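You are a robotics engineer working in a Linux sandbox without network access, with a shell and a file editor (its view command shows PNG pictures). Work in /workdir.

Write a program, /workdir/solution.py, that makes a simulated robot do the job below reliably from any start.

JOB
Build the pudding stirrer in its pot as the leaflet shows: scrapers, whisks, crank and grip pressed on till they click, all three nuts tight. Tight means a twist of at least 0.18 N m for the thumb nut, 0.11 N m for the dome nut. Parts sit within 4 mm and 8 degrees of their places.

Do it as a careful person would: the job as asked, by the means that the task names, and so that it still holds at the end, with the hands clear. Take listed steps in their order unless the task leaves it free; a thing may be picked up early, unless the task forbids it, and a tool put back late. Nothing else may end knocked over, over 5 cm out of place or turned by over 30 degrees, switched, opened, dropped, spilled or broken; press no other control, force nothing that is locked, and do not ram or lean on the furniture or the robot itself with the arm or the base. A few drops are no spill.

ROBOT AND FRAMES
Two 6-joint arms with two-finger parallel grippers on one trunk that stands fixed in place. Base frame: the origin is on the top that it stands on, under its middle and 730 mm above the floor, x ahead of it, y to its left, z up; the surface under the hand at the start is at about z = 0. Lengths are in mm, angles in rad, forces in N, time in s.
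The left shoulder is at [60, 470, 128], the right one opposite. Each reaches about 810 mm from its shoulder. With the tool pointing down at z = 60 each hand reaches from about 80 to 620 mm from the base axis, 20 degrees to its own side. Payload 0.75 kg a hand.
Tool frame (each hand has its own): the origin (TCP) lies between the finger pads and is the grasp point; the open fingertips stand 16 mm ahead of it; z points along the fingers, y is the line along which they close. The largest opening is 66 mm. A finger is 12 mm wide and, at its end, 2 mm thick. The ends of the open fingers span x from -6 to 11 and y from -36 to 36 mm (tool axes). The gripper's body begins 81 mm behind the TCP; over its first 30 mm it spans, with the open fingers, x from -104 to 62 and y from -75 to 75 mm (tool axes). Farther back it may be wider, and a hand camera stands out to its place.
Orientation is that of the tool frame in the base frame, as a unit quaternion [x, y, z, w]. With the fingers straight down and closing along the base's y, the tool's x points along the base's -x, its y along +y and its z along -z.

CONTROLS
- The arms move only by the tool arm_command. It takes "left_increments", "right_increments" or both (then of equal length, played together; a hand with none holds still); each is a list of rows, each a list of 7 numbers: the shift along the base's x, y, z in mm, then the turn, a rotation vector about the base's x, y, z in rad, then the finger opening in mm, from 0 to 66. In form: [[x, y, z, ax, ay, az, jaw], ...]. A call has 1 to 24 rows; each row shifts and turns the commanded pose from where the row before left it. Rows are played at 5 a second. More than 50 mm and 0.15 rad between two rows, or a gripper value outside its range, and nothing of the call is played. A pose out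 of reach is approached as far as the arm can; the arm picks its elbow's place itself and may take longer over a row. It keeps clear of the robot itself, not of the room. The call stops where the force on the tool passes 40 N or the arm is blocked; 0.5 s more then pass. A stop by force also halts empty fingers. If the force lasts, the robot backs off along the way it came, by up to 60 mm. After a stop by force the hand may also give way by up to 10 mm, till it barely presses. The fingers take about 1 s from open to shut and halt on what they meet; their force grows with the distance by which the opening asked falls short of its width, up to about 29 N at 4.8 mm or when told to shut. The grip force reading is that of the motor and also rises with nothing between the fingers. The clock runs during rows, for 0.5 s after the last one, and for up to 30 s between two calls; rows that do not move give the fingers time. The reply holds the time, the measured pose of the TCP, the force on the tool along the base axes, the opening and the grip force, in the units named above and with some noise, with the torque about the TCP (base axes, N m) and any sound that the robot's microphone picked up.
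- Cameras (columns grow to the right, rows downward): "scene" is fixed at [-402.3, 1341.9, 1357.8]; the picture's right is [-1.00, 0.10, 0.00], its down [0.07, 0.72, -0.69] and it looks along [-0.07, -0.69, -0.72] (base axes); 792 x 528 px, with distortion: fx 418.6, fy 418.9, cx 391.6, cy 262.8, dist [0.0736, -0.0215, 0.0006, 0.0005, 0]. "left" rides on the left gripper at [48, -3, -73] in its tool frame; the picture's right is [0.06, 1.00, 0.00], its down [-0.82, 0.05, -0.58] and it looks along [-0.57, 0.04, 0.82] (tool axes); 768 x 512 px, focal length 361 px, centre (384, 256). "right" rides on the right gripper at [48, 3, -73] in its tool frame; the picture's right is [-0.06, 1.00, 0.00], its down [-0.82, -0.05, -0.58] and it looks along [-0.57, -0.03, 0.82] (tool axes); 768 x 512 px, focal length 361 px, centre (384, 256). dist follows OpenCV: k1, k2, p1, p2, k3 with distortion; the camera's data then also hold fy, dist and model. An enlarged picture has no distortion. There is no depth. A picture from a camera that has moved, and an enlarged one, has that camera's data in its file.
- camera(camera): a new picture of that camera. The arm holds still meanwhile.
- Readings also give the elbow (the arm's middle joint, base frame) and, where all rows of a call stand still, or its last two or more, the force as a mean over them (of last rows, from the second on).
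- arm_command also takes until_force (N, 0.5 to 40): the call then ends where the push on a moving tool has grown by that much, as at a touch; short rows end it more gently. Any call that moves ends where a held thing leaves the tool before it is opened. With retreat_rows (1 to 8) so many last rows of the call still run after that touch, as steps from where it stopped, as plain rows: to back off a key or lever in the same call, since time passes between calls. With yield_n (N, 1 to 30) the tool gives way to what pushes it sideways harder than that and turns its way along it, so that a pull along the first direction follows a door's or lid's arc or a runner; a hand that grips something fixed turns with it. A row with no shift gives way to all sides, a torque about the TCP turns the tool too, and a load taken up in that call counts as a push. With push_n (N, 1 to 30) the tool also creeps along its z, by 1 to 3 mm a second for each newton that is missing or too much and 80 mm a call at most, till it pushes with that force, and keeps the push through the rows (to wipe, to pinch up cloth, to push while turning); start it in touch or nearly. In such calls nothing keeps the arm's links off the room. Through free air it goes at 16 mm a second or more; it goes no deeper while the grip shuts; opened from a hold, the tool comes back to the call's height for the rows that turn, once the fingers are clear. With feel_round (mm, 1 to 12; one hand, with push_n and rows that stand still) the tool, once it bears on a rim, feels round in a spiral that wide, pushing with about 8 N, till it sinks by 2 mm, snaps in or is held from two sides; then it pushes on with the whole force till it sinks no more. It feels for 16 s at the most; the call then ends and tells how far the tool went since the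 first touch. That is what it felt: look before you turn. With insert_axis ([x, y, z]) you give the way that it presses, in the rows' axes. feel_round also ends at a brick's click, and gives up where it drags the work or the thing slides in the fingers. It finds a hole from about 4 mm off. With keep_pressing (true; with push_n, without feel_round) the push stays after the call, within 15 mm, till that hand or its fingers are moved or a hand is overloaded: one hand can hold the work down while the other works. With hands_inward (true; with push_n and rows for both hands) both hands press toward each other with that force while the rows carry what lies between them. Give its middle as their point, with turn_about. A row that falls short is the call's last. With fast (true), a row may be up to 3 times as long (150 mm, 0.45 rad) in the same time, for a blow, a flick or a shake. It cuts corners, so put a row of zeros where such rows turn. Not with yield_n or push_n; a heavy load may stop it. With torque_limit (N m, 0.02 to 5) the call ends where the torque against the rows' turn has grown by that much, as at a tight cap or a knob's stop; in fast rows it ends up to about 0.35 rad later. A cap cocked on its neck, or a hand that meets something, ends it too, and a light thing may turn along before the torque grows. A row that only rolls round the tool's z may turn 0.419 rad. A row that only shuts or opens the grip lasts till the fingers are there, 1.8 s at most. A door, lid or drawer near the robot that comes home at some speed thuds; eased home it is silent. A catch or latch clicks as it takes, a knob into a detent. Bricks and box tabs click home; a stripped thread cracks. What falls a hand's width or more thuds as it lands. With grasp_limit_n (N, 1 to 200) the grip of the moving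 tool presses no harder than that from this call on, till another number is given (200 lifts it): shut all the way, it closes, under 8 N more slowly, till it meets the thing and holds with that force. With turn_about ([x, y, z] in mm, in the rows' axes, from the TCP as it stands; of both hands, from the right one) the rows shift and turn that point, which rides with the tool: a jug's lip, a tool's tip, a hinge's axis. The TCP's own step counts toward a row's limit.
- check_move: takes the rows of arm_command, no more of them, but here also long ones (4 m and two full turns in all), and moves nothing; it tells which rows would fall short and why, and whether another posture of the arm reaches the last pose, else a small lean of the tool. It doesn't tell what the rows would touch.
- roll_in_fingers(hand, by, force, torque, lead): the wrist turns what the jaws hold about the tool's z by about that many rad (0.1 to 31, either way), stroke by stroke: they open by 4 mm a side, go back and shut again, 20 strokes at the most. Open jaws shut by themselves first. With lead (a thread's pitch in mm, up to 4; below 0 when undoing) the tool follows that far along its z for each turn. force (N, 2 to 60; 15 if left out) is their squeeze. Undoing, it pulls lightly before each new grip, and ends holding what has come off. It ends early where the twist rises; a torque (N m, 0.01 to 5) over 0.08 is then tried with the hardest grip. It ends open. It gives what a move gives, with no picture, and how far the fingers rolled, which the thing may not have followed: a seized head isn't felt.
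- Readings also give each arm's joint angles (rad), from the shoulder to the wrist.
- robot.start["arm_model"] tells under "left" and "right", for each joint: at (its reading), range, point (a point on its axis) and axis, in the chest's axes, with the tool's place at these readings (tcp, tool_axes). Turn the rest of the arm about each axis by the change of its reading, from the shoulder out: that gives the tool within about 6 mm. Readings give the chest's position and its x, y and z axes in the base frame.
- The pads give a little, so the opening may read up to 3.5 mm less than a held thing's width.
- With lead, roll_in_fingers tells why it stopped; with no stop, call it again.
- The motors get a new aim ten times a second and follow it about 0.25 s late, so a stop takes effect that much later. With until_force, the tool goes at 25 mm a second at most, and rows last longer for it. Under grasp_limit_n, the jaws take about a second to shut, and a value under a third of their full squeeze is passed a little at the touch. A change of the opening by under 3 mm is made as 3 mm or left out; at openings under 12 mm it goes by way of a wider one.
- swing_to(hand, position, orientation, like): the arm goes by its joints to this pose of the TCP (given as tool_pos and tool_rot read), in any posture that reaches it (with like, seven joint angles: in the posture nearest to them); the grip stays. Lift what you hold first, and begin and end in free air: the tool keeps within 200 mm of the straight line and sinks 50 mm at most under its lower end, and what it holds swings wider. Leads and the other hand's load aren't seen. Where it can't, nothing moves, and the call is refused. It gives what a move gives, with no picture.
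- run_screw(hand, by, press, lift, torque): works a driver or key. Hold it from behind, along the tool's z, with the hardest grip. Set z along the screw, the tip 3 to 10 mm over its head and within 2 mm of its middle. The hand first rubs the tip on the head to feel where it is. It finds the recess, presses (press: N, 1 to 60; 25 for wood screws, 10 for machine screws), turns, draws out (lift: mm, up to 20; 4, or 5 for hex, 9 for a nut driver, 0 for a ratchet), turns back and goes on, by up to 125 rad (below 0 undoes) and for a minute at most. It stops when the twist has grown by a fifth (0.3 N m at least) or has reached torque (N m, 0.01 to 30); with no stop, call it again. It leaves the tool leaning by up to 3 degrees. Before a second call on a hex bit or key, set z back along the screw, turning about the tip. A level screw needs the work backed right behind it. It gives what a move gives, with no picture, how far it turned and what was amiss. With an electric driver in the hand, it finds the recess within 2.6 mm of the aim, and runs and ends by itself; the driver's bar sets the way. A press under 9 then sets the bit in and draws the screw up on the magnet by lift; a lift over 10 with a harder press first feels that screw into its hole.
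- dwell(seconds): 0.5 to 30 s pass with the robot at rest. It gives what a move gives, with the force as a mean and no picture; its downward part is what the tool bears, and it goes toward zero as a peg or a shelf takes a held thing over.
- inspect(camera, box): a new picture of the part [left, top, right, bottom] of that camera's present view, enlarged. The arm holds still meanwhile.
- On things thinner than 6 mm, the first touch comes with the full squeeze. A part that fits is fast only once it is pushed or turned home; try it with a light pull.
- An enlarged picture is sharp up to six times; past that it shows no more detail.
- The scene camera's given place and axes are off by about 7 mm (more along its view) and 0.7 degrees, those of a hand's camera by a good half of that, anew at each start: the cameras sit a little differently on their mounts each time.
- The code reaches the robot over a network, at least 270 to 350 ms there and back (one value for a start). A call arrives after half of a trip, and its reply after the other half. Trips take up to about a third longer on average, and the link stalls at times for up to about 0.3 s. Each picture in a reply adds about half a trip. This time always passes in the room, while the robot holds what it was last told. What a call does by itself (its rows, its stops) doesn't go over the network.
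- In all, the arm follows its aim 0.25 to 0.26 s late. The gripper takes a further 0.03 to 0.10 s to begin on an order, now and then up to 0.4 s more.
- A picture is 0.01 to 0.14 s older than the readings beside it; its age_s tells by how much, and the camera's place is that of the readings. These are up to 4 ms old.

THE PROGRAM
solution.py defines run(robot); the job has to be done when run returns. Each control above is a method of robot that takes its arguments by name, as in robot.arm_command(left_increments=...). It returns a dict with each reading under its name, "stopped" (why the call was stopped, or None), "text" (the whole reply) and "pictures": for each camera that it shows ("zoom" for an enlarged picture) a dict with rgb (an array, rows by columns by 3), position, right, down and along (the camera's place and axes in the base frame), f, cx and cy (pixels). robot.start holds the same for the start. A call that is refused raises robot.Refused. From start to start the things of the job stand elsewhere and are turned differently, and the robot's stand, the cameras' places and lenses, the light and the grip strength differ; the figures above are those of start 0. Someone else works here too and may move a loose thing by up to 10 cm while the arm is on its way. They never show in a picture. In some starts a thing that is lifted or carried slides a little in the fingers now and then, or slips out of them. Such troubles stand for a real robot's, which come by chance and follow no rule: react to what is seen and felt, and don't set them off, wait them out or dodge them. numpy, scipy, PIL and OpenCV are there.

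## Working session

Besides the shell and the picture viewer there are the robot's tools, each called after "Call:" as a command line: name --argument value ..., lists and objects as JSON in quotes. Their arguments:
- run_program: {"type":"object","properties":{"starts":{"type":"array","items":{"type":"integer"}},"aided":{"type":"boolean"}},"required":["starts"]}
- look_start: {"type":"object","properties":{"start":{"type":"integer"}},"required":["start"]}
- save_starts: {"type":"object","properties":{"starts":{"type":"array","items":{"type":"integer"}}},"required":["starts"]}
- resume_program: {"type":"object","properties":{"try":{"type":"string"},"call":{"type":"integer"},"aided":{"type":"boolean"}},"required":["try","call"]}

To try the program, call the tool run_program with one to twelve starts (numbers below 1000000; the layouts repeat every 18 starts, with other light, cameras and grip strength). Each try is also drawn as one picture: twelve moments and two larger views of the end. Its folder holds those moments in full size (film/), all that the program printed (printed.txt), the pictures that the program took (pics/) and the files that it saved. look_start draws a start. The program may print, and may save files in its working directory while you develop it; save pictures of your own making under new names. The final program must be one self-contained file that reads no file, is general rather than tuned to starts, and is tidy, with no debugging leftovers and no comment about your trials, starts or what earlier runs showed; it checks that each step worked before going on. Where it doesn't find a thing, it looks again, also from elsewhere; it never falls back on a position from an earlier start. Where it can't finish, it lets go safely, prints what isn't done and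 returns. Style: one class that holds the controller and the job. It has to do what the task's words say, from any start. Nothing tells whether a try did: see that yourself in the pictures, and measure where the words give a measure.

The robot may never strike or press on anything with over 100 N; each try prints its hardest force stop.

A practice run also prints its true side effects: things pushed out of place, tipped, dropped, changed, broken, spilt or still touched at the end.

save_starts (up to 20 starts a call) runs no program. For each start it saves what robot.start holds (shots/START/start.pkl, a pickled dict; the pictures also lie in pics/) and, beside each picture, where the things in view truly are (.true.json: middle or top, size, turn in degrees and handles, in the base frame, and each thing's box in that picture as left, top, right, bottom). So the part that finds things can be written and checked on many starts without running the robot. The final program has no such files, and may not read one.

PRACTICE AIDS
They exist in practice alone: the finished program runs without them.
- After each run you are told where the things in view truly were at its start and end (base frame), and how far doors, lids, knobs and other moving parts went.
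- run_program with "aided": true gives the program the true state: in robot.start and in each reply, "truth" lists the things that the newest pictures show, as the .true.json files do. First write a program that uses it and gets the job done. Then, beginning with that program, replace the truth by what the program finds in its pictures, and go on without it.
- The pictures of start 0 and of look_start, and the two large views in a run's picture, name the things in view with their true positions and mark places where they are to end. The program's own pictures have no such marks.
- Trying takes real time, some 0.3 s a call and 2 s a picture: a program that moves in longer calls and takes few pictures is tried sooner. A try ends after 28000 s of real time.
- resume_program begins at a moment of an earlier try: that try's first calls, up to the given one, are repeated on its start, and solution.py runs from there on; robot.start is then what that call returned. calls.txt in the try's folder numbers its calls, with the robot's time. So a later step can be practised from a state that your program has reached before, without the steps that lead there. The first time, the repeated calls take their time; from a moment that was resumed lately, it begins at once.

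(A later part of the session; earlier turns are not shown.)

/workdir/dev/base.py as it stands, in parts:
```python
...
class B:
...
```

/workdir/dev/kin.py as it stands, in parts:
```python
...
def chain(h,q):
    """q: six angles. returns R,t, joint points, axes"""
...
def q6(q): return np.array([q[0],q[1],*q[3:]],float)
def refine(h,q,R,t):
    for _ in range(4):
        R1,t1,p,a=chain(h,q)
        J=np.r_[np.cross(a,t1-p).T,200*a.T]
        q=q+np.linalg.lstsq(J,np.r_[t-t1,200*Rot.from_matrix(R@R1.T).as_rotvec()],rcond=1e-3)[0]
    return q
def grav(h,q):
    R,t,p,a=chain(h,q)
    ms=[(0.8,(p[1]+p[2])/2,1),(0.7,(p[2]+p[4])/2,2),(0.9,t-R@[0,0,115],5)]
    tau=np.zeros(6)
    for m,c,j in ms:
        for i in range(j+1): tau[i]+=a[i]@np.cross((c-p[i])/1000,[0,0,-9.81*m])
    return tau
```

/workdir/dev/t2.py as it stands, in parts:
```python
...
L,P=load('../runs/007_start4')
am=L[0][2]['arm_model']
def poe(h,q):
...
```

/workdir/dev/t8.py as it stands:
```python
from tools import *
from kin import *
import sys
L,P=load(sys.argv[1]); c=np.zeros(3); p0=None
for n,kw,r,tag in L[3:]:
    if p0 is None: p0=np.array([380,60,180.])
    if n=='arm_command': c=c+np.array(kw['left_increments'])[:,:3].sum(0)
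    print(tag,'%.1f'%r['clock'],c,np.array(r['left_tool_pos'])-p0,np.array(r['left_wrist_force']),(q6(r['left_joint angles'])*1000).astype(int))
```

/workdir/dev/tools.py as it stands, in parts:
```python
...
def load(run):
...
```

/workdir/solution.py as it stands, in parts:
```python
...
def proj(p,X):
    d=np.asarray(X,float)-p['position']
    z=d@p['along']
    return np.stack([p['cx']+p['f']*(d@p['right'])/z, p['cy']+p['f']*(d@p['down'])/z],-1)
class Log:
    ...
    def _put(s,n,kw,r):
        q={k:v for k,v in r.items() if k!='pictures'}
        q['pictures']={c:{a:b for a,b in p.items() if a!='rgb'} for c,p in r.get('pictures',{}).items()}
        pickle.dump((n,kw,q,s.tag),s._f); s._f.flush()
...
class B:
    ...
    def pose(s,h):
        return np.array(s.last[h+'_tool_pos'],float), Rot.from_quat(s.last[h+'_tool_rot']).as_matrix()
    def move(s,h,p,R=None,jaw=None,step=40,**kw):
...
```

```bash
cd /workdir/dev; python3 t8.py ../runs/008_start9 | sed 's/  */ /g' | awk 'NR<=45 || (NR>45 && NR<=125 && NR%2==0) || NR>125'
```

```text
zero 5.0 [0. 0. 0.] [-2.5 1.4 0.3] [-8.9 11.1 -5.7] [ 908 609 827 9 1709 309]
zero 6.1 [0. 0. 0.] [-2.4 1.4 0.3] [-9.2 10.8 -3.8] [ 908 611 826 9 1709 309]
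zero 7.1 [0. 0. 0.] [-2.4 1.3 0.4] [-8.3 10.2 -5.3] [ 908 611 826 9 1709 309]
dwell 9.9 [0. 0. 0.] [-2.3 1.1 0.4] [-6.3 7.5 -3.2] [ 908 611 824 9 1709 309]
dwell 12.7 [0. 0. 0.] [-2.1 1. 0.4] [-5.4 7.4 -2.6] [ 908 613 822 7 1709 309]
0 1 13.8 [1. 0. 0.] [-1.7 1.2 0.3] [-9.2 11.7 -5.2] [ 906 614 817 7 1712 305]
0 1 14.8 [2. 0. 0.] [-0.9 0.7 0.1] [-9.8 11.3 -5.7] [ 906 620 812 7 1714 305]
0 1 16.1 [3. 0. 0.] [ 0.4 -0.1 0.2] [-9.2 11.1 -5. ] [ 906 627 799 7 1719 304]
0 1 17.1 [4. 0. 0.] [ 1.1 -0.6 0.4] [-9.6 11.7 -5.5] [ 904 630 791 7 1723 304]
0 1 18.2 [5. 0. 0.] [2.6 0. 0.3] [-9.8 11.9 -5.5] [ 901 634 784 7 1726 300]
0 1 19.2 [6. 0. 0.] [3.6 0.6 0. ] [-6.3 8.3 -3.1] [ 899 635 784 7 1726 298]
0 1 20.2 [7. 0. 0.] [ 3.9 0.3 -0.1] [-9.9 12.3 -5.4] [ 899 637 778 7 1728 298]
0 1 21.2 [8. 0. 0.] [5.4 1. 0.1] [-9.6 11.6 -5.7] [ 895 641 773 7 1731 297]
0 1 22.2 [9. 0. 0.] [5.5 0.9 0.2] [-8.5 10.8 -5.3] [ 895 641 773 7 1731 297]
0 1 23.3 [10. 0. 0.] [6.9 1.1 0. ] [-7. 10.2 -3.5] [ 894 644 768 7 1733 293]
0 -1 24.3 [9. 0. 0.] [7.3 1.4 0. ] [-0.7 0.5 1.1] [ 892 644 768 7 1733 293]
0 -1 25.3 [8. 0. 0.] [ 7.3 1.4 -0.1] [-0.2 0. 1.2] [ 892 644 768 7 1733 293]
0 -1 26.4 [7. 0. 0.] [ 7.2 1.4 -0.2] [-0.5 0.5 1.4] [ 892 644 768 7 1733 293]
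0 -1 27.5 [6. 0. 0.] [ 6.9 1.6 -1. ] [ 6.1 -6.8 4.8] [ 894 644 771 7 1731 293]
0 -1 28.5 [5. 0. 0.] [ 5.9 1.8 -4.5] [ 7. -9.9 4.3] [ 894 644 784 7 1726 293]
0 -1 29.5 [4. 0. 0.] [ 4.8 1.7 -5.7] [ 8.3 -10.6 3.7] [ 895 644 787 7 1726 295]
0 -1 30.6 [3. 0. 0.] [ 4.1 1.5 -7.4] [ 9.3 -12.7 4.9] [ 897 642 794 7 1723 297]
0 -1 31.6 [2. 0. 0.] [ 3.3 1.4 -8. ] [ 10.1 -13.1 4.3] [ 899 642 798 7 1721 298]
0 -1 32.5 [1. 0. 0.] [ 2.4 1.3 -9.5] [ 10.9 -14.3 3.9] [ 901 642 803 7 1717 298]
0 -1 33.6 [0. 0. 0.] [ 0.5 1.1 -10.9] [ 11.5 -14.8 4.7] [ 902 641 813 7 1716 302]
0 -1 34.7 [-1. 0. 0.] [ 0.4 1.2 -10.7] [ 11.8 -14.5 3.8] [ 902 639 813 7 1714 302]
0 -1 35.7 [-2. 0. 0.] [ -0.2 1.1 -11.3] [ 12. -14.3 4.3] [ 904 635 820 7 1710 304]
0 -1 36.8 [-3. 0. 0.] [ -1.8 1.3 -11.5] [ 12.2 -14.6 4.2] [ 906 630 833 7 1705 305]
0 -1 37.8 [-4. 0. 0.] [ -2.4 1.1 -11.2] [ 11.4 -14.1 5.3] [ 908 628 834 7 1705 307]
0 -1 38.8 [-5. 0. 0.] [ -4.5 1.2 -11.4] [ 11.1 -14.4 3.2] [ 911 623 845 7 1702 311]
0 -1 39.9 [-6. 0. 0.] [ -4.9 1.2 -10.9] [ 11.5 -14.1 3.8] [ 911 620 846 7 1702 311]
0 -1 41.0 [-7. 0. 0.] [ -5.7 1. -10.5] [ 12. -13.7 3.6] [ 913 618 850 7 1698 312]
0 -1 42.1 [-8. 0. 0.] [ -6.5 1.8 -10.3] [ 12.8 -14.1 4.4] [ 913 613 859 7 1696 314]
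0 -1 43.1 [-9. 0. 0.] [ -7.8 1.3 -11. ] [ 11.2 -14.7 3.9] [ 915 609 866 7 1691 316]
0 -1 44.2 [-10. 0. 0.] [ -8.2 1. -10.3] [ 11.9 -13.7 4. ] [ 916 609 866 7 1691 316]
0 1 45.2 [-9. 0. 0.] [ -8.3 1. -10.2] [ 10.7 -13.5 3.8] [ 916 607 866 7 1691 316]
0 1 46.3 [-8. 0. 0.] [ -8.4 1. -10. ] [ 5.5 -6.9 -0.8] [ 916 607 867 7 1691 316]
0 1 47.4 [-7. 0. 0.] [-8.3 0.9 -9.7] [ 3.5 -3.3 -1.7] [ 916 607 866 7 1691 318]
0 1 48.5 [-6. 0. 0.] [-8. 0.5 -7.2] [-4.7 5.1 -4.8] [ 916 606 857 7 1695 316]
0 1 49.5 [-5. 0. 0.] [-7.7 0.3 -4.7] [-5.7 6.2 -5.1] [ 916 606 850 7 1700 316]
0 1 50.5 [-4. 0. 0.] [-6.7 0.8 -4.4] [-3. 3.3 -2.8] [ 915 606 848 7 1700 314]
0 1 51.5 [-3. 0. 0.] [-5.2 0.8 -2.7] [-8.1 10.5 -4.9] [ 913 607 841 7 1702 312]
0 1 52.5 [-2. 0. 0.] [-4.7 0.6 0.1] [-9.5 11.4 -5.1] [ 911 607 833 7 1707 312]
0 1 53.5 [-1. 0. 0.] [-4.3 0.7 0.3] [-9.7 10.4 -5.7] [ 911 607 831 7 1707 311]
0 1 54.6 [0. 0. 0.] [-2.7 0.8 0.6] [-9.3 11.5 -5.7] [ 908 613 822 7 1710 309]
1 1 55.6 [0. 1. 0.] [-2.4 1. 0.6] [-1.2 1.7 0.3] [ 908 613 822 7 1710 307]
1 1 57.7 [0. 3. 0.] [-1.4 2.6 -2.6] [ 5.7 -8.6 5.1] [ 904 613 831 7 1707 304]
1 1 59.8 [0. 5. 0.] [-1.4 4.3 -6.5] [ 7.5 -10.9 4.5] [ 902 613 845 7 1702 302]
1 1 62.0 [0. 7. 0.] [ -1.1 6. -10.6] [ 11.8 -14.6 4.2] [ 901 611 862 7 1693 298]
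1 1 64.1 [0. 9. 0.] [ -1.2 8.2 -10.3] [ 11.3 -14.4 4.4] [ 897 604 873 7 1689 297]
1 -1 66.2 [0. 9. 0.] [ -1.3 9.1 -10.6] [ 7. -8.3 0.5] [ 897 600 881 7 1686 295]
1 -1 68.2 [0. 7. 0.] [-1.1 8.5 -9.5] [-3.4 3.1 -5.2] [ 897 599 878 7 1686 295]
1 -1 70.3 [0. 5. 0.] [-0.8 6.9 -4.7] [-5.7 7.3 -5.4] [ 897 599 864 7 1691 297]
1 -1 72.5 [0. 3. 0.] [-0.8 5.6 -0.2] [-9.1 11.1 -5.3] [ 899 599 848 7 1700 298]
1 -1 74.6 [0. 1. 0.] [-0.6 4.4 -0.1] [-8.4 11.4 -5.4] [ 901 604 838 7 1702 300]
1 -1 76.7 [ 0. -1. 0.] [ 0.1 2.6 -0.1] [-8.6 11.7 -5. ] [ 902 613 822 7 1709 302]
1 -1 78.8 [ 0. -3. 0.] [-0.3 -0.1 -0.3] [-9. 11.1 -4.7] [ 906 623 805 7 1717 305]
1 -1 80.8 [ 0. -5. 0.] [ 0.6 -2.6 -0.5] [-7.9 11.5 -5.1] [ 908 637 782 7 1726 307]
1 -1 83.0 [ 0. -7. 0.] [ 0.5 -3.7 -0.7] [-8.9 12.7 -5.7] [ 909 642 771 7 1730 309]
1 -1 85.0 [ 0. -9. 0.] [ 0.5 -5.3 -0.9] [-8.7 13.7 -5.3] [ 911 651 757 7 1737 311]
1 1 87.1 [ 0. -9. 0.] [-0.6 -7.3 -0.2] [-6.7 7.9 -3.7] [ 915 656 745 7 1744 314]
1 1 89.2 [ 0. -7. 0.] [-1. -6.9 -2.3] [ 5. -8.2 4.9] [ 915 658 752 7 1740 314]
1 1 91.2 [ 0. -5. 0.] [-1.2 -5.6 -8.2] [ 8.6 -13.2 4.4] [ 915 656 771 7 1731 314]
1 1 93.4 [ 0. -3. 0.] [ -1.3 -4.3 -10.8] [ 10.5 -14.4 4.5] [ 913 656 784 7 1726 312]
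1 1 95.5 [ 0. -1. 0.] [ -1.5 -2.1 -11.8] [ 11.1 -15.5 4.8] [ 909 646 805 7 1716 311]
2 1 97.6 [0. 0. 1.] [ -0.9 -1. -11.3] [ 10.2 -13.7 3.2] [ 908 641 812 7 1714 307]
2 1 99.6 [0. 0. 3.] [ -1.4 0.2 -10.6] [-0.9 0.5 -4.7] [ 908 641 810 7 1719 307]
2 1 101.6 [0. 0. 5.] [-1.3 0.3 -6.9] [-1.4 1.7 -4.8] [ 906 639 799 7 1728 307]
2 1 103.7 [0. 0. 7.] [-1.5 0.9 -6. ] [-1.4 1.4 -5.1] [ 906 639 798 7 1733 307]
2 1 105.8 [0. 0. 9.] [-0.9 0.4 -0.9] [ 1.1 -1.1 -2. ] [ 906 637 782 7 1742 307]
2 -1 107.8 [0. 0. 9.] [-1.1 0.9 2.6] [-0.7 1.3 -2.6] [ 906 637 771 7 1751 307]
2 -1 109.9 [0. 0. 7.] [-0.7 0.5 2.8] [ 5.4 -6.8 3.5] [ 906 637 771 7 1747 307]
2 -1 112.0 [0. 0. 5.] [-0.7 0.4 -2.2] [ 9.4 -11.7 4.2] [ 906 637 789 7 1735 307]
2 -1 114.0 [0. 0. 3.] [-0.7 0.4 -5.7] [ 10.5 -13.4 3.6] [ 906 635 803 7 1724 307]
2 -1 116.1 [0. 0. 1.] [-0.4 0.2 -7.3] [ 9.5 -12.1 4.6] [ 906 635 808 7 1717 307]
2 -1 118.1 [ 0. 0. -1.] [-0.4 -0.1 -8.5] [ 8.3 -11.7 3.9] [ 906 634 813 7 1712 305]
2 -1 120.2 [ 0. 0. -3.] [-0.1 0.1 -9.8] [ 8.5 -10.8 3.5] [ 906 634 820 7 1707 305]
2 -1 122.3 [ 0. 0. -5.] [ -0.5 0.5 -13.6] [ 9.8 -13.3 3.8] [ 906 632 836 7 1696 305]
2 -1 124.6 [ 0. 0. -7.] [ -0.5 0.6 -15.5] [ 6.4 -8.8 2.8] [ 906 630 843 7 1689 305]
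2 -1 126.7 [ 0. 0. -9.] [ -0.1 0.1 -15.4] [ 7.1 -8.5 3.4] [ 906 630 843 7 1686 305]
2 1 128.7 [ 0. 0. -9.] [ -0.4 0.4 -19. ] [ 2.3 -3.3 -1. ] [ 906 630 857 7 1676 305]
2 1 130.8 [ 0. 0. -7.] [ -0.7 0.8 -18.4] [ 1.3 -1.1 -3.4] [ 906 628 857 7 1679 305]
2 1 132.9 [ 0. 0. -5.] [ -0.9 1. -15.3] [-3.5 4. -5.4] [ 906 628 846 7 1688 305]
2 1 135.0 [ 0. 0. -3.] [ -0.6 1.2 -12.8] [-2.1 2.2 -3.8] [ 906 627 840 7 1695 305]
2 1 137.1 [ 0. 0. -1.] [ -1. 1.7 -11.4] [-3.1 2.6 -4.9] [ 906 627 836 7 1702 305]
big 139.2 [30. 0. 0.] [28.6 3. -1.6] [-10. 12.7 -5.7] [ 860 726 625 7 1794 265]
zero 140.2 [30. 0. 0.] [28.8 2.8 -1.3] [-10.4 12.3 -5.7] [ 860 730 618 7 1798 265]
big 141.3 [0. 0. 0.] [ -0.4 -0.6 -11.2] [ 10.6 -13.9 3.1] [ 908 639 813 7 1712 300]
zero 142.4 [0. 0. 0.] [ -1.1 -0.1 -12. ] [ 12. -14.9 4.7] [ 908 637 819 7 1710 302]
big 143.4 [ 0. 30. 0.] [ 1.4 30.6 -10.7] [ 9.3 -11.7 3.3] [ 866 524 1010 7 1628 269]
zero 144.5 [ 0. 30. 0.] [ 1.1 31. -11.3] [ 9.7 -12.2 3.4] [ 866 524 1014 7 1627 269]
big 145.5 [0. 0. 0.] [-1.8 4.1 -3.8] [-7.9 10.7 -4.3] [ 904 599 859 7 1688 298]
zero 146.5 [0. 0. 0.] [-1.5 3.6 -3.3] [-8.8 10.3 -5.4] [ 904 600 855 7 1688 298]
big 147.6 [ 0. 0. 30.] [-0.8 2.9 27.7] [-9.1 12.4 -5.6] [ 902 641 679 7 1824 300]
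zero 148.7 [ 0. 0. 30.] [-0.7 2.9 28.2] [-9.5 13.2 -6.8] [ 902 642 674 7 1827 300]
big 149.7 [0. 0. 0.] [ 0.6 1. -11.4] [ 11.3 -15. 3.6] [ 902 641 813 7 1716 300]
zero 150.7 [0. 0. 0.] [ 0.4 1.2 -11.7] [ 11.7 -14.5 4.2] [ 902 637 820 7 1710 300]
```

```bash
cd /workdir/dev; cat > t9.py <<'E'
from tools import *
from kin import *
import sys
def series(run,h):
    L,P=load(run); r=L[0][2]; q=q6(r[h+'_joint angles']); R,t,_,_=chain(h,q); t=np.array(r[h+'_tool_pos']); D=[]; qc=q.copy(); qp=q
    for n,kw,r,tag in L[1:]:
        if n!='arm_command' or h+'_increments' not in kw: continue
        for row in kw[h+'_increments']:
            qprev=qc; t=t+row[:3]; R=Rot.from_rotvec(row[3:6]).as_matrix()@R; qc=refine(h,qc,R,t)
        q=q6(r[h+'_joint angles']); R1,t1,p,a=chain(h,q)
        tau=np.cross(a,t1-p)@np.array(r[h+'_wrist_force'])/1000+a@np.array(r[h+'_ft_torque'])
        D.append(np.r_[q,qc-q,tau,grav(h,q),qc-qprev]); 
    return np.array(D).reshape(-1,5,6)
if __name__=='__main__':
  for run,h in [('../runs/008_start9','left'),('../runs/007_start9','left'),('../runs/007_start9','right'),('../runs/007_start4','left'),('../runs/007_start4','right')]:
    D=series(run,h); D=D[np.abs(D[:,1]).max(1)<.08]; print(run,h,len(D))
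    for j in range(6):
        e,tau,g,dq=D[:,1,j],D[:,2,j],D[:,3,j],D[:,4,j]
        A=np.c_[tau,g,np.ones(len(e))]; c=np.linalg.lstsq(A,e,rcond=None)[0]
        m=np.abs(dq)>(.01 if '007' in run else 0.0015)
        if m.sum()<6: continue
        s=np.sign(dq)[m]; B=np.c_[s,g[m],np.ones(m.sum())]; d=np.linalg.lstsq(B,e[m],rcond=None)[0]
        print(' j',j,'mrad/Nm,g,const',c*1000,'res %.1f'%(1000*(e-A@c).std()),'| band,g,const',d*1000,'res %.1f'%(1000*(e[m]-B@d).std()),'tau %.2f+-%.2f'%((tau[m]*s).mean(),(tau[m]*s).std()),'g %.2f+-%.2f'%(g.mean(),g.std()))
E
python3 t9.py
```

```text
../runs/008_start9 left 136
 j 0 mrad/Nm,g,const [-3.54  0.    3.04] res 2.5 | band,g,const [2.53 0.   3.77] res 2.1 tau -0.13+-0.28 g 0.00+-0.00
 j 1 mrad/Nm,g,const [   5.52   18.69 -156.35] res 9.6 | band,g,const [  10.33   41.85 -338.5 ] res 8.7 tau 1.35+-0.59 g 8.04+-0.09
 j 2 mrad/Nm,g,const [  -2.42  199.5  -740.2 ] res 6.6 | band,g,const [   7.57  268.37 -989.1 ] res 5.7 tau -2.65+-1.66 g 3.64+-0.01
 j 4 mrad/Nm,g,const [   2.18 -253.      4.73] res 4.4 | band,g,const [  3.64 109.78   7.31] res 3.7 tau 1.89+-1.54 g -0.01+-0.01
 j 5 mrad/Nm,g,const [-57.3    0.     2.14] res 2.7 | band,g,const [3.28 0.   2.71] res 1.6 tau -0.02+-0.02 g 0.00+-0.00
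../runs/007_start9 left 5
../runs/007_start9 right 6
../runs/007_start4 left 5
../runs/007_start4 right 17
 j 0 mrad/Nm,g,const [ 7.64  0.   10.53] res 7.6 | band,g,const [-1.75  0.    8.11] res 6.4 tau -0.03+-0.37 g 0.00+-0.00
 j 1 mrad/Nm,g,const [  8.6    7.43 -36.16] res 14.4 | band,g,const [11.95  3.19 -8.92] res 9.8 tau 0.45+-0.44 g 5.47+-1.16
 j 2 mrad/Nm,g,const [  -6.32   26.6  -120.29] res 22.2 | band,g,const [ 15.87 -42.81 137.1 ] res 20.4 tau -2.42+-0.40 g 3.78+-0.13
 j 3 mrad/Nm,g,const [-15.36  -5.02 -16.9 ] res 9.5 | band,g,const [  5.97  14.3  -18.56] res 7.8 tau -0.05+-0.20 g 0.07+-0.15
 j 4 mrad/Nm,g,const [  5.35 -58.01   7.14] res 13.1 | band,g,const [ 5.67 21.13  4.07] res 12.6 tau -0.14+-1.71 g 0.13+-0.12
 j 5 mrad/Nm,g,const [29.5   0.   22.33] res 14.6 | band,g,const [ 0.22  0.   24.32] res 14.1 tau -0.01+-0.02 g 0.00+-0.00
```

```bash
cd /workdir/dev; cat > plot.py <<'E'
import numpy as np, cv2
def plot(series,out,w=1200,h=170,names=None):
    ims=[]
    for k,ys in enumerate(series):
        im=np.full((h,w,3),255,np.uint8); lo=min(np.nanmin(y) for y in ys); hi=max(np.nanmax(y) for y in ys)+1e-9
        if lo<0<hi: v=int(h-8-(0-lo)/(hi-lo)*(h-16)); cv2.line(im,(0,v),(w,v),(200,200,200))
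        for y,c in zip(ys,[(200,0,0),(0,0,220),(0,140,0),(150,0,150),(0,150,150)]):
            p=np.c_[np.linspace(60,w-5,len(y)),h-8-(np.array(y)-lo)/(hi-lo)*(h-16)]
            cv2.polylines(im,[np.int32(p*8)],False,c,1,cv2.LINE_AA,3)
        cv2.putText(im,'%.1f'%hi,(0,12),0,.45,(0,0,0)); cv2.putText(im,'%.1f'%lo,(0,h-4),0,.45,(0,0,0)); cv2.putText(im,names[k] if names else str(k),(0,h//2),0,.5,(0,0,0)); im[-1]=0
        ims.append(im)
    cv2.imwrite(out,np.vstack(ims))
E
cat > t10.py <<'E'
from t9 import *
from plot import plot
D=series('../runs/008_start9','left')[:-12]
plot([[D[:,1,j]*1000,(D[:,0,j]-D[0,0,j])*1000/3] for j in (0,1,2,4,5)],'../pics/m.png')
D=series('../runs/007_start9','left'); print(D[:12,1]*1000)
E
python3 t10.py
```

```text
[[      3.71      -6.78      17.38      -7.42     -20.52       5.04]
 [      5.56       2.88      -3.23     -19.34     -17.22       7.07]
 [      6.35      -6.02       7.63     -11.72      -2.56      11.19]
 [     -3.85       9.5      -11.96      -6.53       3.87      14.33]
 [      5.76     -14.51      19.28     -12.92     -24.39       7.66]
 [    -18.76  -18945.38   37905.4   -22145.08  -24807.88   15642.21]
 [ -21869.63   -1554.42   12328.61  -83555.47 -148468.99  120673.16]
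 [ -21924.87   -1711.23   12176.43  -78851.27 -150220.69  125532.17]
 [ -21865.58   -1487.38   12441.41  -79839.22 -149568.32  124588.43]
 [ -21417.37    -248.93    8002.85  -77638.46 -150677.91  120244.11]
 [  -9195.24  -10567.84   29247.48 -163878.8  -145493.78  203297.91]
 [  -9317.48  -20323.88   50095.79 -163498.35 -155360.43  204409.03]]
```

View /workdir/pics/m.png

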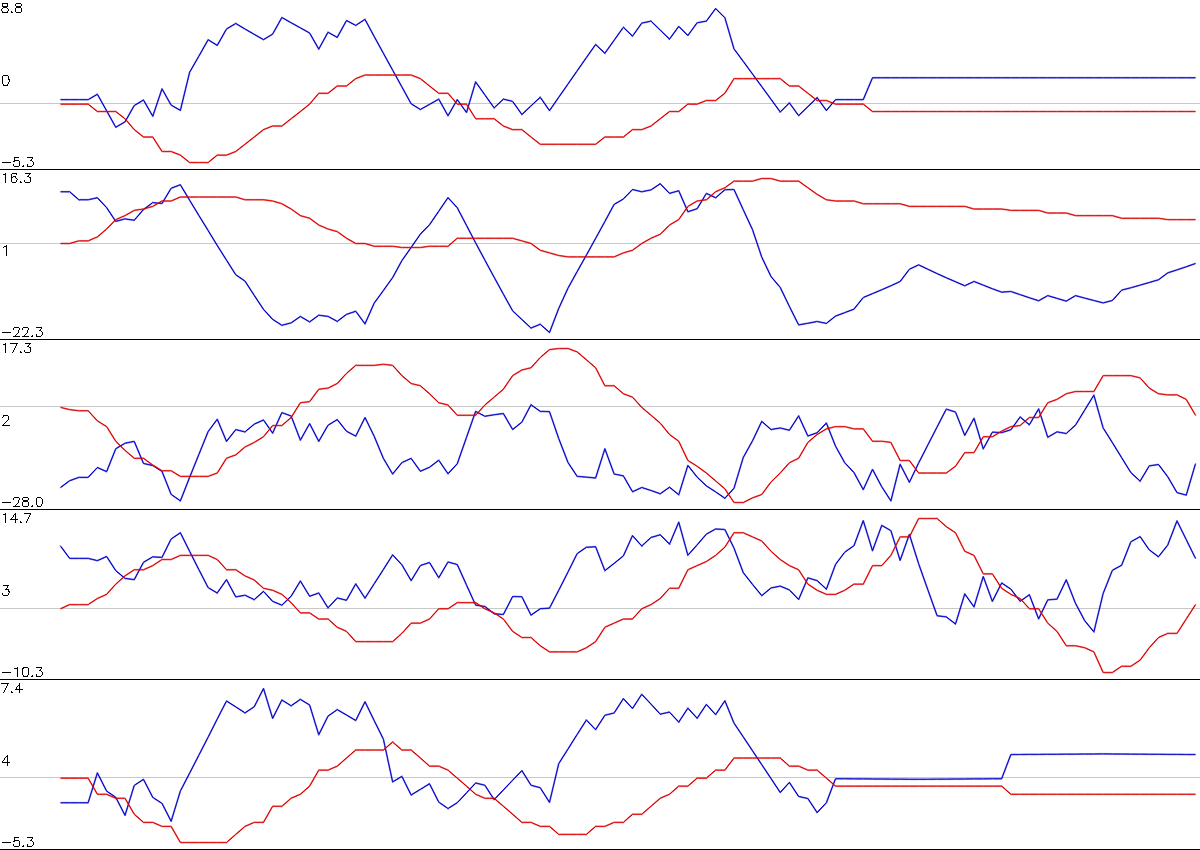

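```bash
mkdir -p /workdir/src; cd /workdir
cat > src/00_geometry.py <<'E'
"""Builds the pudding stirrer in its pot with two soft arms and their hand cameras.

The arms are first calibrated against the printed leaflet. Parts are then found and
measured by fitting their outlines to pictures, stood upright where they lie otherwise,
and fitted in the leaflet's order. Every step is checked before the next one begins.
Lengths are in mm, angles in rad; a pose is a 4 x 4 matrix in the base frame.
"""
from itertools import combinations, product
from types import SimpleNamespace

import cv2
import numpy as np
from scipy import ndimage
from scipy.optimize import least_squares
from scipy.spatial.transform import Rotation

# ---------------------------------------------------------------- poses

X, Y, Z = np.eye(3)


def pose(position=(0, 0, 0), rotation=None):
    matrix = np.eye(4)
    matrix[:3, 3] = position
    if rotation is not None:
        matrix[:3, :3] = rotation
    return matrix


def shift(x=0.0, y=0.0, z=0.0):
    return pose((x, y, z))


def turn(vector):
    """The pose that turns about the origin by a rotation vector."""
    return pose(rotation=cv2.Rodrigues(np.asarray(vector, float))[0])


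def nudge(step):
    """The pose for three shifts followed by three turns."""
    return pose(step[:3], cv2.Rodrigues(np.asarray(step[3:], float))[0])


def inverse(matrix):
    rotation = matrix[:3, :3].T
    return pose(-rotation @ matrix[:3, 3], rotation)


def apply(matrix, points):
    return np.asarray(points, float) @ matrix[:3, :3].T + matrix[:3, 3]


def rotation_between(first, second):
    """The rotation vector, in base axes, that leads from one pose to the other."""
    return Rotation.from_matrix(second[:3, :3] @ first[:3, :3].T).as_rotvec()


def norm(vectors):
    return np.linalg.norm(vectors, axis=-1)


def unit(vectors):
    vectors = np.asarray(vectors, float)
    return vectors / np.maximum(norm(vectors), 1e-9)[..., None]


def wrap(angle, period=2 * np.pi):
    return (angle + period / 2) % period - period / 2


def heading(vector):
    return np.arctan2(vector[1], vector[0])


def level(angle):
    """The level unit vector with this heading."""
    return np.array([np.cos(angle), np.sin(angle), 0.0])


def tool_pose(position, yaw, lean=0.0):
    """A tool that points down, its camera looking toward yaw; lean lifts the fingers that way."""
    return pose(position) @ turn(yaw * Z) @ turn((np.pi - lean) * Y)


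# ---------------------------------------------------------------- arms

HANDS = ("left", "right")
OTHER = {"left": "right", "right": "left"}
ELBOW_SET, UPPER_ARM, FOREARM, HAND_LENGTH = 59.55, 300.0, 300.0, 199.8
JOINT_LOW = np.array([-2.9, -1.7, 0.38, -2.8, 0.25, -2.93])
JOINT_HIGH = np.array([2.9, 1.14, 2.75, 2.8, 2.1, 2.93])
FRICTION_BAND = np.array([3.0, 14.0, 8.0, 3.0, 3.5, 3.0]) / 1000
OPEN = 66.0


def chain(side, joints):
    """The tool's pose from the shoulder, and each joint's point and axis."""
    links = ((0, 0, 0), (0, 0, 0), (ELBOW_SET, 0, UPPER_ARM), (0, 0, FOREARM), (0, 0, 0), (0, 0, 0))
    axes = (-side * Z, Y, Y, -side * Z, Y, -side * Z)
    frame, lines = np.eye(4), []
    for link, axis, angle in zip(links, axes, joints):
        frame = frame @ nudge((*link, *axis * angle))
        lines.append((frame[:3, 3], frame[:3, :3] @ axis))
    return frame @ shift(z=HAND_LENGTH), np.array(lines)


def jacobian(side, joints, point=None):
    """How a point that rides on the tool shifts, and how the tool turns, with each joint."""
    tool, lines = chain(side, joints)
    point = tool[:3, 3] if point is None else apply(tool, point)
    return np.vstack([np.cross(lines[:, 1], point - lines[:, 0]).T, lines[:, 1].T])


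def solve_chain(side, tool):
    """The elbow-up joint angles for a tool pose from the shoulder; None beyond reach."""
    wrist = tool[:3, 3] - HAND_LENGTH * tool[:3, 2]
    reach, upper, bend = norm(wrist), np.hypot(ELBOW_SET, UPPER_ARM), np.arctan2(ELBOW_SET, UPPER_ARM)
    cosine = (reach ** 2 - upper ** 2 - FOREARM ** 2) / (2 * upper * FOREARM)
    if abs(cosine) > 1:
        return None
    elbow = np.arccos(cosine)
    shoulder = (np.arctan2(norm(wrist[:2]), wrist[2]) - bend
                - np.arctan2(FOREARM * np.sin(elbow), upper + FOREARM * cosine))
    waist = heading(wrist)
    rest = (turn(waist * Z) @ turn((shoulder + elbow + bend) * Y))[:3, :3].T @ tool[:3, :3]
    return np.array([-side * waist, shoulder, elbow + bend, -side * heading(rest[:, 2]),
                     np.arccos(np.clip(rest[2, 2], -1, 1)), -side * np.arctan2(rest[2, 1], -rest[2, 0])])


def true_tool(arm, joints):
    """Where the tool really is when the motors read these angles."""
    return arm.base @ chain(arm.side, joints + arm.offset)[0]


def read_tool(arm, joints):
    """Where the robot takes the tool to be when the motors read these angles."""
    return arm.shoulder @ chain(arm.side, joints)[0]


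def joints_for(arm, tool):
    """The motor angles that really put the tool at a pose; None outside the joints' ranges."""
    joints = solve_chain(arm.side, inverse(arm.base) @ tool)
    if joints is None:
        return None
    both = np.array([joints, joints - arm.offset])
    return both[1] if (both > JOINT_LOW).all() and (both < JOINT_HIGH).all() else None


E
cat > src/10_calibration.py <<'E'
# ---------------------------------------------------------------- pictures

def lens(view):
    return np.array([[view.f, 0, view.centre[0]], [0, view.f, view.centre[1]], [0, 0, 1]])


def project(view, points):
    """Pixels of base-frame points."""
    local = apply(inverse(view.pose), points)
    return view.f * local[..., :2] / np.maximum(local[..., 2:], 1.0) + view.centre


def rays(view, pixels):
    """Base-frame directions through pixels."""
    flat = (np.asarray(pixels, float) - view.centre) / view.f
    return unit(np.concatenate([flat, np.ones_like(flat[..., :1])], -1) @ view.pose[:3, :3].T)


def onto_level(view, pixels, height):
    """Where the rays through pixels meet a level plane."""
    along, origin = rays(view, pixels), view.pose[:3, 3]
    return origin + along * ((height - origin[2]) / np.minimum(along[..., 2], -1e-3))[..., None]


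def plane_to_pixels(view, plane):
    """The homography from a plane's x and y to a picture."""
    return lens(view) @ (inverse(view.pose) @ plane)[:3, [0, 1, 3]]


# ---------------------------------------------------------------- calibration on the leaflet

def print_features(view, plane=None):
    """Features of a picture, taken from a square-on view of the plane where one is given."""
    grey = cv2.cvtColor(view.rgb, cv2.COLOR_RGB2GRAY)
    to_pixels = np.eye(3)
    if plane is not None:
        to_pixels = plane_to_pixels(view, plane) @ np.array([[0.7, 0, -280], [0, 0.7, -210], [0, 0, 1]])
        grey = cv2.warpPerspective(grey, to_pixels, (800, 600), flags=cv2.INTER_CUBIC | cv2.WARP_INVERSE_MAP)
    grey = cv2.convertScaleAbs(grey, alpha=200 / max(np.percentile(grey, 95), 20))
    keys, descriptors = cv2.SIFT_create(1000, contrastThreshold=0.02,
                                        enable_precise_upscale=True).detectAndCompute(grey, None)
    spots = np.array([key.pt for key in keys]).reshape(-1, 2)
    pixels = np.c_[spots, np.ones(len(spots))] @ to_pixels.T
    return SimpleNamespace(spots=spots, pixels=pixels[:, :2] / pixels[:, 2:], descriptors=descriptors)


def match_print(first, second, most=60):
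    """Pixel pairs that show the same spots of one flat print in two pictures."""
    none = np.zeros((0, 2)), np.zeros((0, 2))
    if min(len(first.spots), len(second.spots)) < 30:
        return none
    matches = cv2.BFMatcher().knnMatch(first.descriptors, second.descriptors, k=2)
    a, b = np.array([(best.queryIdx, best.trainIdx) for best, second_best in matches
                     if best.distance < 0.7 * second_best.distance], int).reshape(-1, 2).T
    moved = norm(first.pixels[a] - second.pixels[b]) > 3
    a, b = a[moved], b[moved]
    agree = cv2.findHomography(first.spots[a], second.spots[b], cv2.RANSAC, 1.2)[1] if len(a) >= 25 else None
    if agree is None or agree.sum() < 25:
        return none
    kept = np.random.default_rng(0).permutation(np.flatnonzero(agree))[:most]
    return first.pixels[a[kept]], second.pixels[b[kept]]


def locate_print(first, second):
    """The plane of the print that two pictures share, its z pointing away from them; or None."""
    a, b = match_print(print_features(first), print_features(second), 400)
    if len(a) < 40:
        return None
    cameras = [lens(view) @ inverse(view.pose)[:3] for view in (first, second)]
    points = cv2.triangulatePoints(*cameras, a.T, b.T)
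    points = (points[:3] / points[3]).T
    middle = np.percentile(points, [5, 95], axis=0).mean(0)
    normal = np.linalg.svd(points - points.mean(0), full_matrices=False)[2][2]
    normal *= np.sign(normal @ (middle - first.pose[:3, 3]))
    across = unit(np.cross(normal, Z))
    return pose(middle, np.c_[across, np.cross(normal, across), normal])


ARM_PRIOR = np.r_[np.radians([2, 1, 1, 4, 2, 2.5]), [3] * 3, np.radians([0.4] * 3), [2] * 3, np.radians([0.15] * 3)]


def adjusted(arm, errors):
    """An arm with errors of its joints, its camera's mount and its base put in."""
    return SimpleNamespace(side=arm.side, offset=errors[:6], mount=arm.given_mount @ nudge(errors[6:12]),
                           base=arm.shoulder @ nudge(errors[12:]))


def fit_arms(arms, views, pairs, plane):
    """The arms' errors that make all pictures agree on the print, and what misfit is left."""
    index = np.concatenate([np.tile([i, j], (len(a), 1)) for (i, j), (a, _) in pairs.items()])
    first, second = (np.concatenate([pair[k] for pair in pairs.values()]) for k in (0, 1))
    first = np.c_[first, np.ones(len(first))]
    scale = np.r_[ARM_PRIOR, ARM_PRIOR, 100, 0.3, 0.3]

    def misfit(guess):
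        errors = guess * scale
        models = {hand: adjusted(arms[hand], part) for hand, part in zip(HANDS, errors[:-3].reshape(2, -1))}
        sheet = plane @ nudge((0, 0, *errors[-3:], 0))
        maps = np.array([lens(view) @ (inverse(true_tool(models[view.hand], view.joints) @ models[view.hand].mount)
                                       @ sheet)[:3, [0, 1, 3]] for view in views])
        on_sheet = np.einsum("nij,nj->ni", np.linalg.inv(maps)[index[:, 0]], first)
        seen = np.einsum("nij,nj->ni", maps[index[:, 1]], on_sheet)
        return seen[:, :2] / seen[:, 2:] - second

    guess, weight = np.zeros(len(scale)), np.full(len(first), 0.1)
    for tolerance in (8.0, 2.0, 0.8, 0.6):
        guess = least_squares(lambda g: np.r_[(misfit(g) * weight[:, None]).ravel(), g], guess,
                              method="lm", x_scale=1.0, xtol=1e-3, ftol=1e-3).x
        left = norm(misfit(guess))
        weight = 0.7 / np.sqrt(1 + (left / tolerance) ** 2)
    return dict(zip(HANDS, (guess * scale)[:-3].reshape(2, -1))), np.median(left)


E
cat > src/50_controller.py <<'E'
# ---------------------------------------------------------------- the controller and the job

class Trouble(Exception):
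    """A step did not work out."""


class StirrerBuilder:
    """Drives the robot and builds the stirrer."""

    def __init__(self, robot):
        self.robot = robot
        self.arms = {}
        for hand, side in zip(HANDS, (1, -1)):
            shoulder = pose(np.add(robot.start["arm_model"][hand]["point"][1], robot.start["chest position"]))
            self.arms[hand] = SimpleNamespace(side=side, shoulder=shoulder, base=shoulder, offset=np.zeros(6),
                                              lead=np.zeros(6), jaw=OPEN, held=None)
        self.take_readings(robot.start)
        for hand, arm in self.arms.items():
            arm.given_mount = inverse(read_tool(arm, arm.joints)) @ self.camera_pose(robot.start["pictures"][hand])
            arm.mount = arm.given_mount

    # ------------------------------------------------------------ readings and pictures

    def take_readings(self, reply):
        """Keep a reply; the coarse joint angles are sharpened with the finer tool position."""
        self.reply = reply
        for hand, arm in self.arms.items():
            joints = np.delete(reply[hand + "_joint angles"], 2)
            tool = read_tool(arm, joints)
            told = pose(reply[hand + "_tool_pos"], Rotation.from_quat(reply[hand + "_tool_rot"]).as_matrix())
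            weight = np.r_[[1 / 0.1] * 3, [1 / 0.001] * 3]
            gap = np.r_[told[:3, 3] - tool[:3, 3], rotation_between(tool, told)]
            system = np.vstack([jacobian(arm.side, joints) * weight[:, None], np.eye(6) / 0.0006])
            arm.joints = joints + np.linalg.lstsq(system, np.r_[gap * weight, np.zeros(6)], rcond=None)[0]
            arm.width = reply[hand + "_width"]
            arm.force = np.array(reply[hand + "_wrist_force"], float)

    def tool(self, hand):
        return true_tool(self.arms[hand], self.arms[hand].joints)

    @staticmethod
    def camera_pose(picture):
        left, _, right = np.linalg.svd(np.c_[picture["right"], picture["down"], picture["along"]])
        return pose(picture["position"], left @ right)

    def photograph(self, hand, box=None):
        """A picture of a hand's camera, or an enlarged part of it, with its calibrated pose."""
        if box is None:
            picture = self.robot.camera(camera=hand)["pictures"][hand]
        else:
            picture = self.robot.inspect(camera=hand, box=[int(edge) for edge in box])["pictures"]["zoom"]
        arm = self.arms[hand]
        joints = solve_chain(arm.side, inverse(arm.shoulder) @ self.camera_pose(picture) @ inverse(arm.given_mount))
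        joints = arm.joints if joints is None else arm.joints + wrap(joints - arm.joints)
        tool = true_tool(arm, joints)
        return SimpleNamespace(hand=hand, rgb=picture["rgb"], f=picture["f"], joints=joints, tool=tool,
                               centre=np.array([picture["cx"], picture["cy"]]) - 0.5, pose=tool @ arm.mount,
                               width=arm.width)

    # ------------------------------------------------------------ motion

    def reaches(self, hand, *tools):
        return all(joints_for(self.arms[hand], tool) is not None for tool in tools)

    def straight_path(self, hand, goal, step, start=None):
        """Joint angles along a straight line to a tool pose, one set for each row."""
        arm = self.arms[hand]
        start = arm.joints if start is None else start
        end = joints_for(arm, goal)
        if end is None:
            raise Trouble(f"the {hand} hand cannot reach {np.round(goal[:3, 3])}")
        origin = true_tool(arm, start)[:3, 3]
        count = int(np.ceil(max(norm(goal[:3, 3] - origin) / step, np.abs(end - start).max() / 0.12, 0.01)))
        path = []
        for share in np.arange(1, count + 1) / count:
            swung = start + share * (end - start)
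            between = pose(origin + share * (goal[:3, 3] - origin), true_tool(arm, swung)[:3, :3])
            joints = solve_chain(arm.side, inverse(arm.base) @ between)
            path.append(swung if joints is None else swung + wrap(joints - arm.offset - swung))
        return path

    def play(self, hand, path, rest=0, **options):
        """Run a joint path. Each joint's command leads by its friction band, so that it follows at once."""
        arm = self.arms[hand]
        start, lead = arm.joints, arm.lead
        last, command, rows = start, read_tool(arm, start + lead), []
        for joints in path:
            lead = np.where(np.abs(joints - last) > 3e-4, np.sign(joints - last) * FRICTION_BAND, lead)
            aim = read_tool(arm, joints + lead)
            row = np.r_[aim[:3, 3] - command[:3, 3], rotation_between(command, aim)]
            pieces = int(max(norm(row[:3]) / 49.5, norm(row[3:]) / 0.148)) + 1
            rows += [[*(row / pieces).tolist(), float(arm.jaw)]] * pieces
            last, command = joints, aim
        rows += [[0.0] * 6 + [float(arm.jaw)]] * rest
        for first in range(0, len(rows), 24):
            self.take_readings(self.robot.arm_command(**{hand + "_increments": rows[first:first + 24]}, **options))
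            if self.reply["stopped"]:
                break
        moved = arm.joints - start
        slipped = (np.abs(moved) > 0.0015) & (moved * lead > 0)
        arm.lead = np.where(slipped, lead, np.clip(lead + last - arm.joints, -FRICTION_BAND, FRICTION_BAND))
        return self.reply

    def move(self, hand, *goals, step=45.0, rest=0, **options):
        """Move along straight lines through tool poses."""
        path = []
        for goal in goals:
            path += self.straight_path(hand, goal, step, path[-1] if path else None)
        return self.play(hand, path, rest, **options)

    def settle(self, hand, goal, point=(0, 0, 0), across=0.35, height=1.2, tries=8):
        """Correct until a point on the tool is at its place; tells how far sideways it is left off."""
        arm = self.arms[hand]
        for attempt in range(tries + 1):
            tool = self.tool(hand)
            gap, twist = apply(goal, point) - apply(tool, point), rotation_between(tool, goal)
            coarse = abs(gap[2]) > height or norm(gap[:2]) > 2.5 or norm(twist) > 0.012
            if attempt == tries or (not coarse and norm(gap[:2]) < across):
                return norm(gap[:2])
            if coarse:
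                self.move(hand, goal)
            else:
                light = [0, 4]
                change = np.zeros(6)
                slopes = arm.base[:3, :3] @ jacobian(arm.side, arm.joints + arm.offset, point)[:3]
                change[light] = np.linalg.lstsq(slopes[:2, light], gap[:2], rcond=0.05)[0]
                self.play(hand, [arm.joints + change])

    def set_jaw(self, hand, opening, **options):
        self.arms[hand].jaw = opening
        return self.play(hand, [], 1, **options)

    def park(self, hand):
        """Take a hand up and back to its own side."""
        side = self.arms[hand].side
        self.move(hand, tool_pose((270, 400 * side, 270), -0.3 * side))

    # ------------------------------------------------------------ calibration

    def looking_at(self, hand, target, eye, roll=0.0, row=170):
        """The tool pose that puts the camera at eye and shows target in a row of the picture."""
        mount = self.arms[hand].mount
        sight = unit(mount[:3, :3] @ (0, (row - 256) / 361, 1))
        along = unit(np.subtract(target, eye))
        yaw = heading(along)
        lean = np.arccos(-along[2]) - np.arctan2(-sight[0], sight[2])
        rotation = (turn(roll * along) @ tool_pose((0, 0, 0), yaw, lean))[:3, :3]
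        return pose(eye - rotation @ mount[:3, 3], rotation)

    def find_leaflet(self):
        """The leaflet's plane, from two pictures taken side by side."""
        for hand, aim in (("left", 0.0), ("right", 0.0), ("left", 250.0), ("right", -250.0)):
            side, views = self.arms[hand].side, []
            for y in (170 * side, 90 * side):
                self.move(hand, self.looking_at(hand, (620, aim, 130), np.array([270, y, 310]), row=130), rest=1)
                views.append(self.photograph(hand))
            plane = locate_print(*views)
            if plane is not None and 0.2 < -plane[2, 2] < 0.9:
                return hand, plane
            self.park(hand)
        raise Trouble("the leaflet is not to be seen")

    def calibration_poses(self, hand, plane, seed):
        """Reachable poses high over the table that see the leaflet with very different joint angles."""
        arm, random, found = self.arms[hand], np.random.default_rng(seed), []
        while len(found) < 150:
            eye = random.uniform((150, -60, 230), (430, 380, 420)) * (1, arm.side, 1)
            tool = self.looking_at(hand, plane[:3, 3], eye, random.uniform(-1.5, 1.5), random.uniform(90, 400))
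            joints = joints_for(arm, tool)
            if (joints is not None and tool[2, 3] > 210 and tool[0, 3] < 450 and -tool[2, 2] > 0.35
                    and unit(plane[:3, 3] - eye) @ plane[:3, 2] > 0.65 and 0.5 < joints[4] < 2.0):
                found.append((joints, tool))
        chosen = [0]
        spread = np.array([joints for joints, _ in found])
        spread /= spread.std(0)
        while len(chosen) < 12:
            chosen.append(np.argmax(norm(spread[:, None] - spread[chosen]).min(1)))
        return [tool for _, tool in sorted((found[k] for k in chosen), key=lambda item: item[0][5])]

    def calibrate(self):
        """Measure the errors of the joints' readings and of the cameras' mounts."""
        self.park("right")
        for attempt in range(3):
            first, plane = self.find_leaflet()
            views = []
            for hand in (first, OTHER[first]):
                for tool in self.calibration_poses(hand, plane, attempt):
                    self.move(hand, tool, rest=2)
                    views.append(self.photograph(hand))
                self.park(hand)
            features = [print_features(view, plane) for view in views]
            pairs = {(i, j): match_print(features[i], features[j])
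                     for i, j in combinations(range(len(views)), 2) if j - i in (1, 2, 4, 7, 11, 16)}
            pairs = {key: pair for key, pair in pairs.items() if len(pair[0])}
            if len(pairs) >= 40:
                errors, misfit = fit_arms(self.arms, views, pairs, plane)
                self.note(f"calibrated on {len(pairs)} pairs of pictures to {misfit:.2f} px")
                if misfit < 1.0:
                    for hand, arm in self.arms.items():
                        vars(arm).update(vars(adjusted(arm, errors[hand])))
                    return
        raise Trouble("the arms could not be calibrated on the leaflet")

    def note(self, text):
        print(f"{self.reply['clock']:6.0f} s  {text}")

E
cat > build.py <<'E'
"""usage: build.py [dev script ...]  -> solution.py (src/*.py, then dev scripts appended)"""
import glob,sys
s=''.join(open(f).read() for f in sorted(glob.glob('/workdir/src/*.py')))
open('/workdir/dev/sol.py','w').write(s)
if len(sys.argv)>1:
    s+='\n\n'+open('/workdir/dev/devlog.py').read()
    for f in sys.argv[1:]: s+='\n\n'+open(f).read()
compile(s,'solution.py','exec')
open('/workdir/solution.py','w').write(s)
E
cat > dev/devlog.py <<'E'
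import pickle, time, sys, traceback
np.set_printoptions(precision=2,suppress=True,linewidth=180)
class Log:
    def __init__(s,robot):
        s._r=robot; s.start=robot.start; s.Refused=robot.Refused; s._f=open('log.pkl','wb'); s.tag=''; s.n=0; s.npic=0; s.T={}; s._put('start',{},robot.start)
    def _put(s,n,kw,r):
        q={k:v for k,v in r.items() if k!='pictures'}
        q['pictures']={c:{a:b for a,b in p.items() if a!='rgb'} for c,p in r.get('pictures',{}).items()}
        if r.get('truth'): s.truth=r['truth']
        if n!='start': s.npic+=len(q['pictures'])
        pickle.dump((n,kw,q,s.tag),s._f); s._f.flush()
    def __getattr__(s,n):
        def call(**kw):
            r=getattr(s._r,n)(**kw); s.n+=1; s._put(n,kw,r); return r
        return call
class Dev(StirrerBuilder):
    def __init__(s,robot):
        s._v=open('views.pkl','wb'); s._out=open('out.txt','w')
        super().__init__(Log(robot))
    def photograph(s,hand,box=None):
        v=super().photograph(hand,box); v.index=s.robot.npic-1; v.call=s.robot.n; v.tag=s.robot.tag
        pickle.dump({**{k:x for k,x in vars(v).items() if k!='rgb'},'truth':getattr(s.robot,'truth',None)},s._v); s._v.flush()
        return v
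    def note(s,*text):
        print(f"[{s.robot.n} p{s.robot.npic} {s.reply['clock']:.0f}s]",*text,file=s._out,flush=True)
    def true(s,name):
        return [t for t in s.robot.truth if t['name']==name]
    def dump_cal(s):
        pickle.dump({h:vars(a) for h,a in s.arms.items()},open('cal.pkl','wb'))
        for h,a in s.arms.items():
            s.note(h,'off',np.degrees(a.offset),'mount',a.mount[:3,3],np.degrees(rotation_between(a.given_mount,a.mount)),'base',a.base[:3,3],np.degrees(rotation_between(np.eye(4),a.base)))
E
cat > dev/r1.py <<'E'
def run(robot):
    b=Dev(robot); t=time.process_time()
    b.calibrate(); b.dump_cal(); b.note('cpu',time.process_time()-t)
    rng=np.random.default_rng(0)
    for h in HANDS:
        sd=b.arms[h].side
        for i in range(6):
            g=tool_pose((rng.uniform(150,330),sd*rng.uniform(10,200),rng.uniform(150,170)),rng.uniform(-1.5,1.5))
            b.move(h,g); n=b.robot.n; e0=b.tool(h)[:3,3]-g[:3,3]
            b.settle(h,g); e1=b.tool(h)[:3,3]-g[:3,3]; n=b.robot.n-n
            g=shift(z=-8)@g
            b.move(h,g,step=2); e2=b.tool(h)[:3,3]-g[:3,3]
            b.note(h,g[:3,3],'first',e0,'settled',e1,n,'down',e2)
        b.park(h)
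E
python3 build.py dev/r1.py
```

```text
(no output)
```

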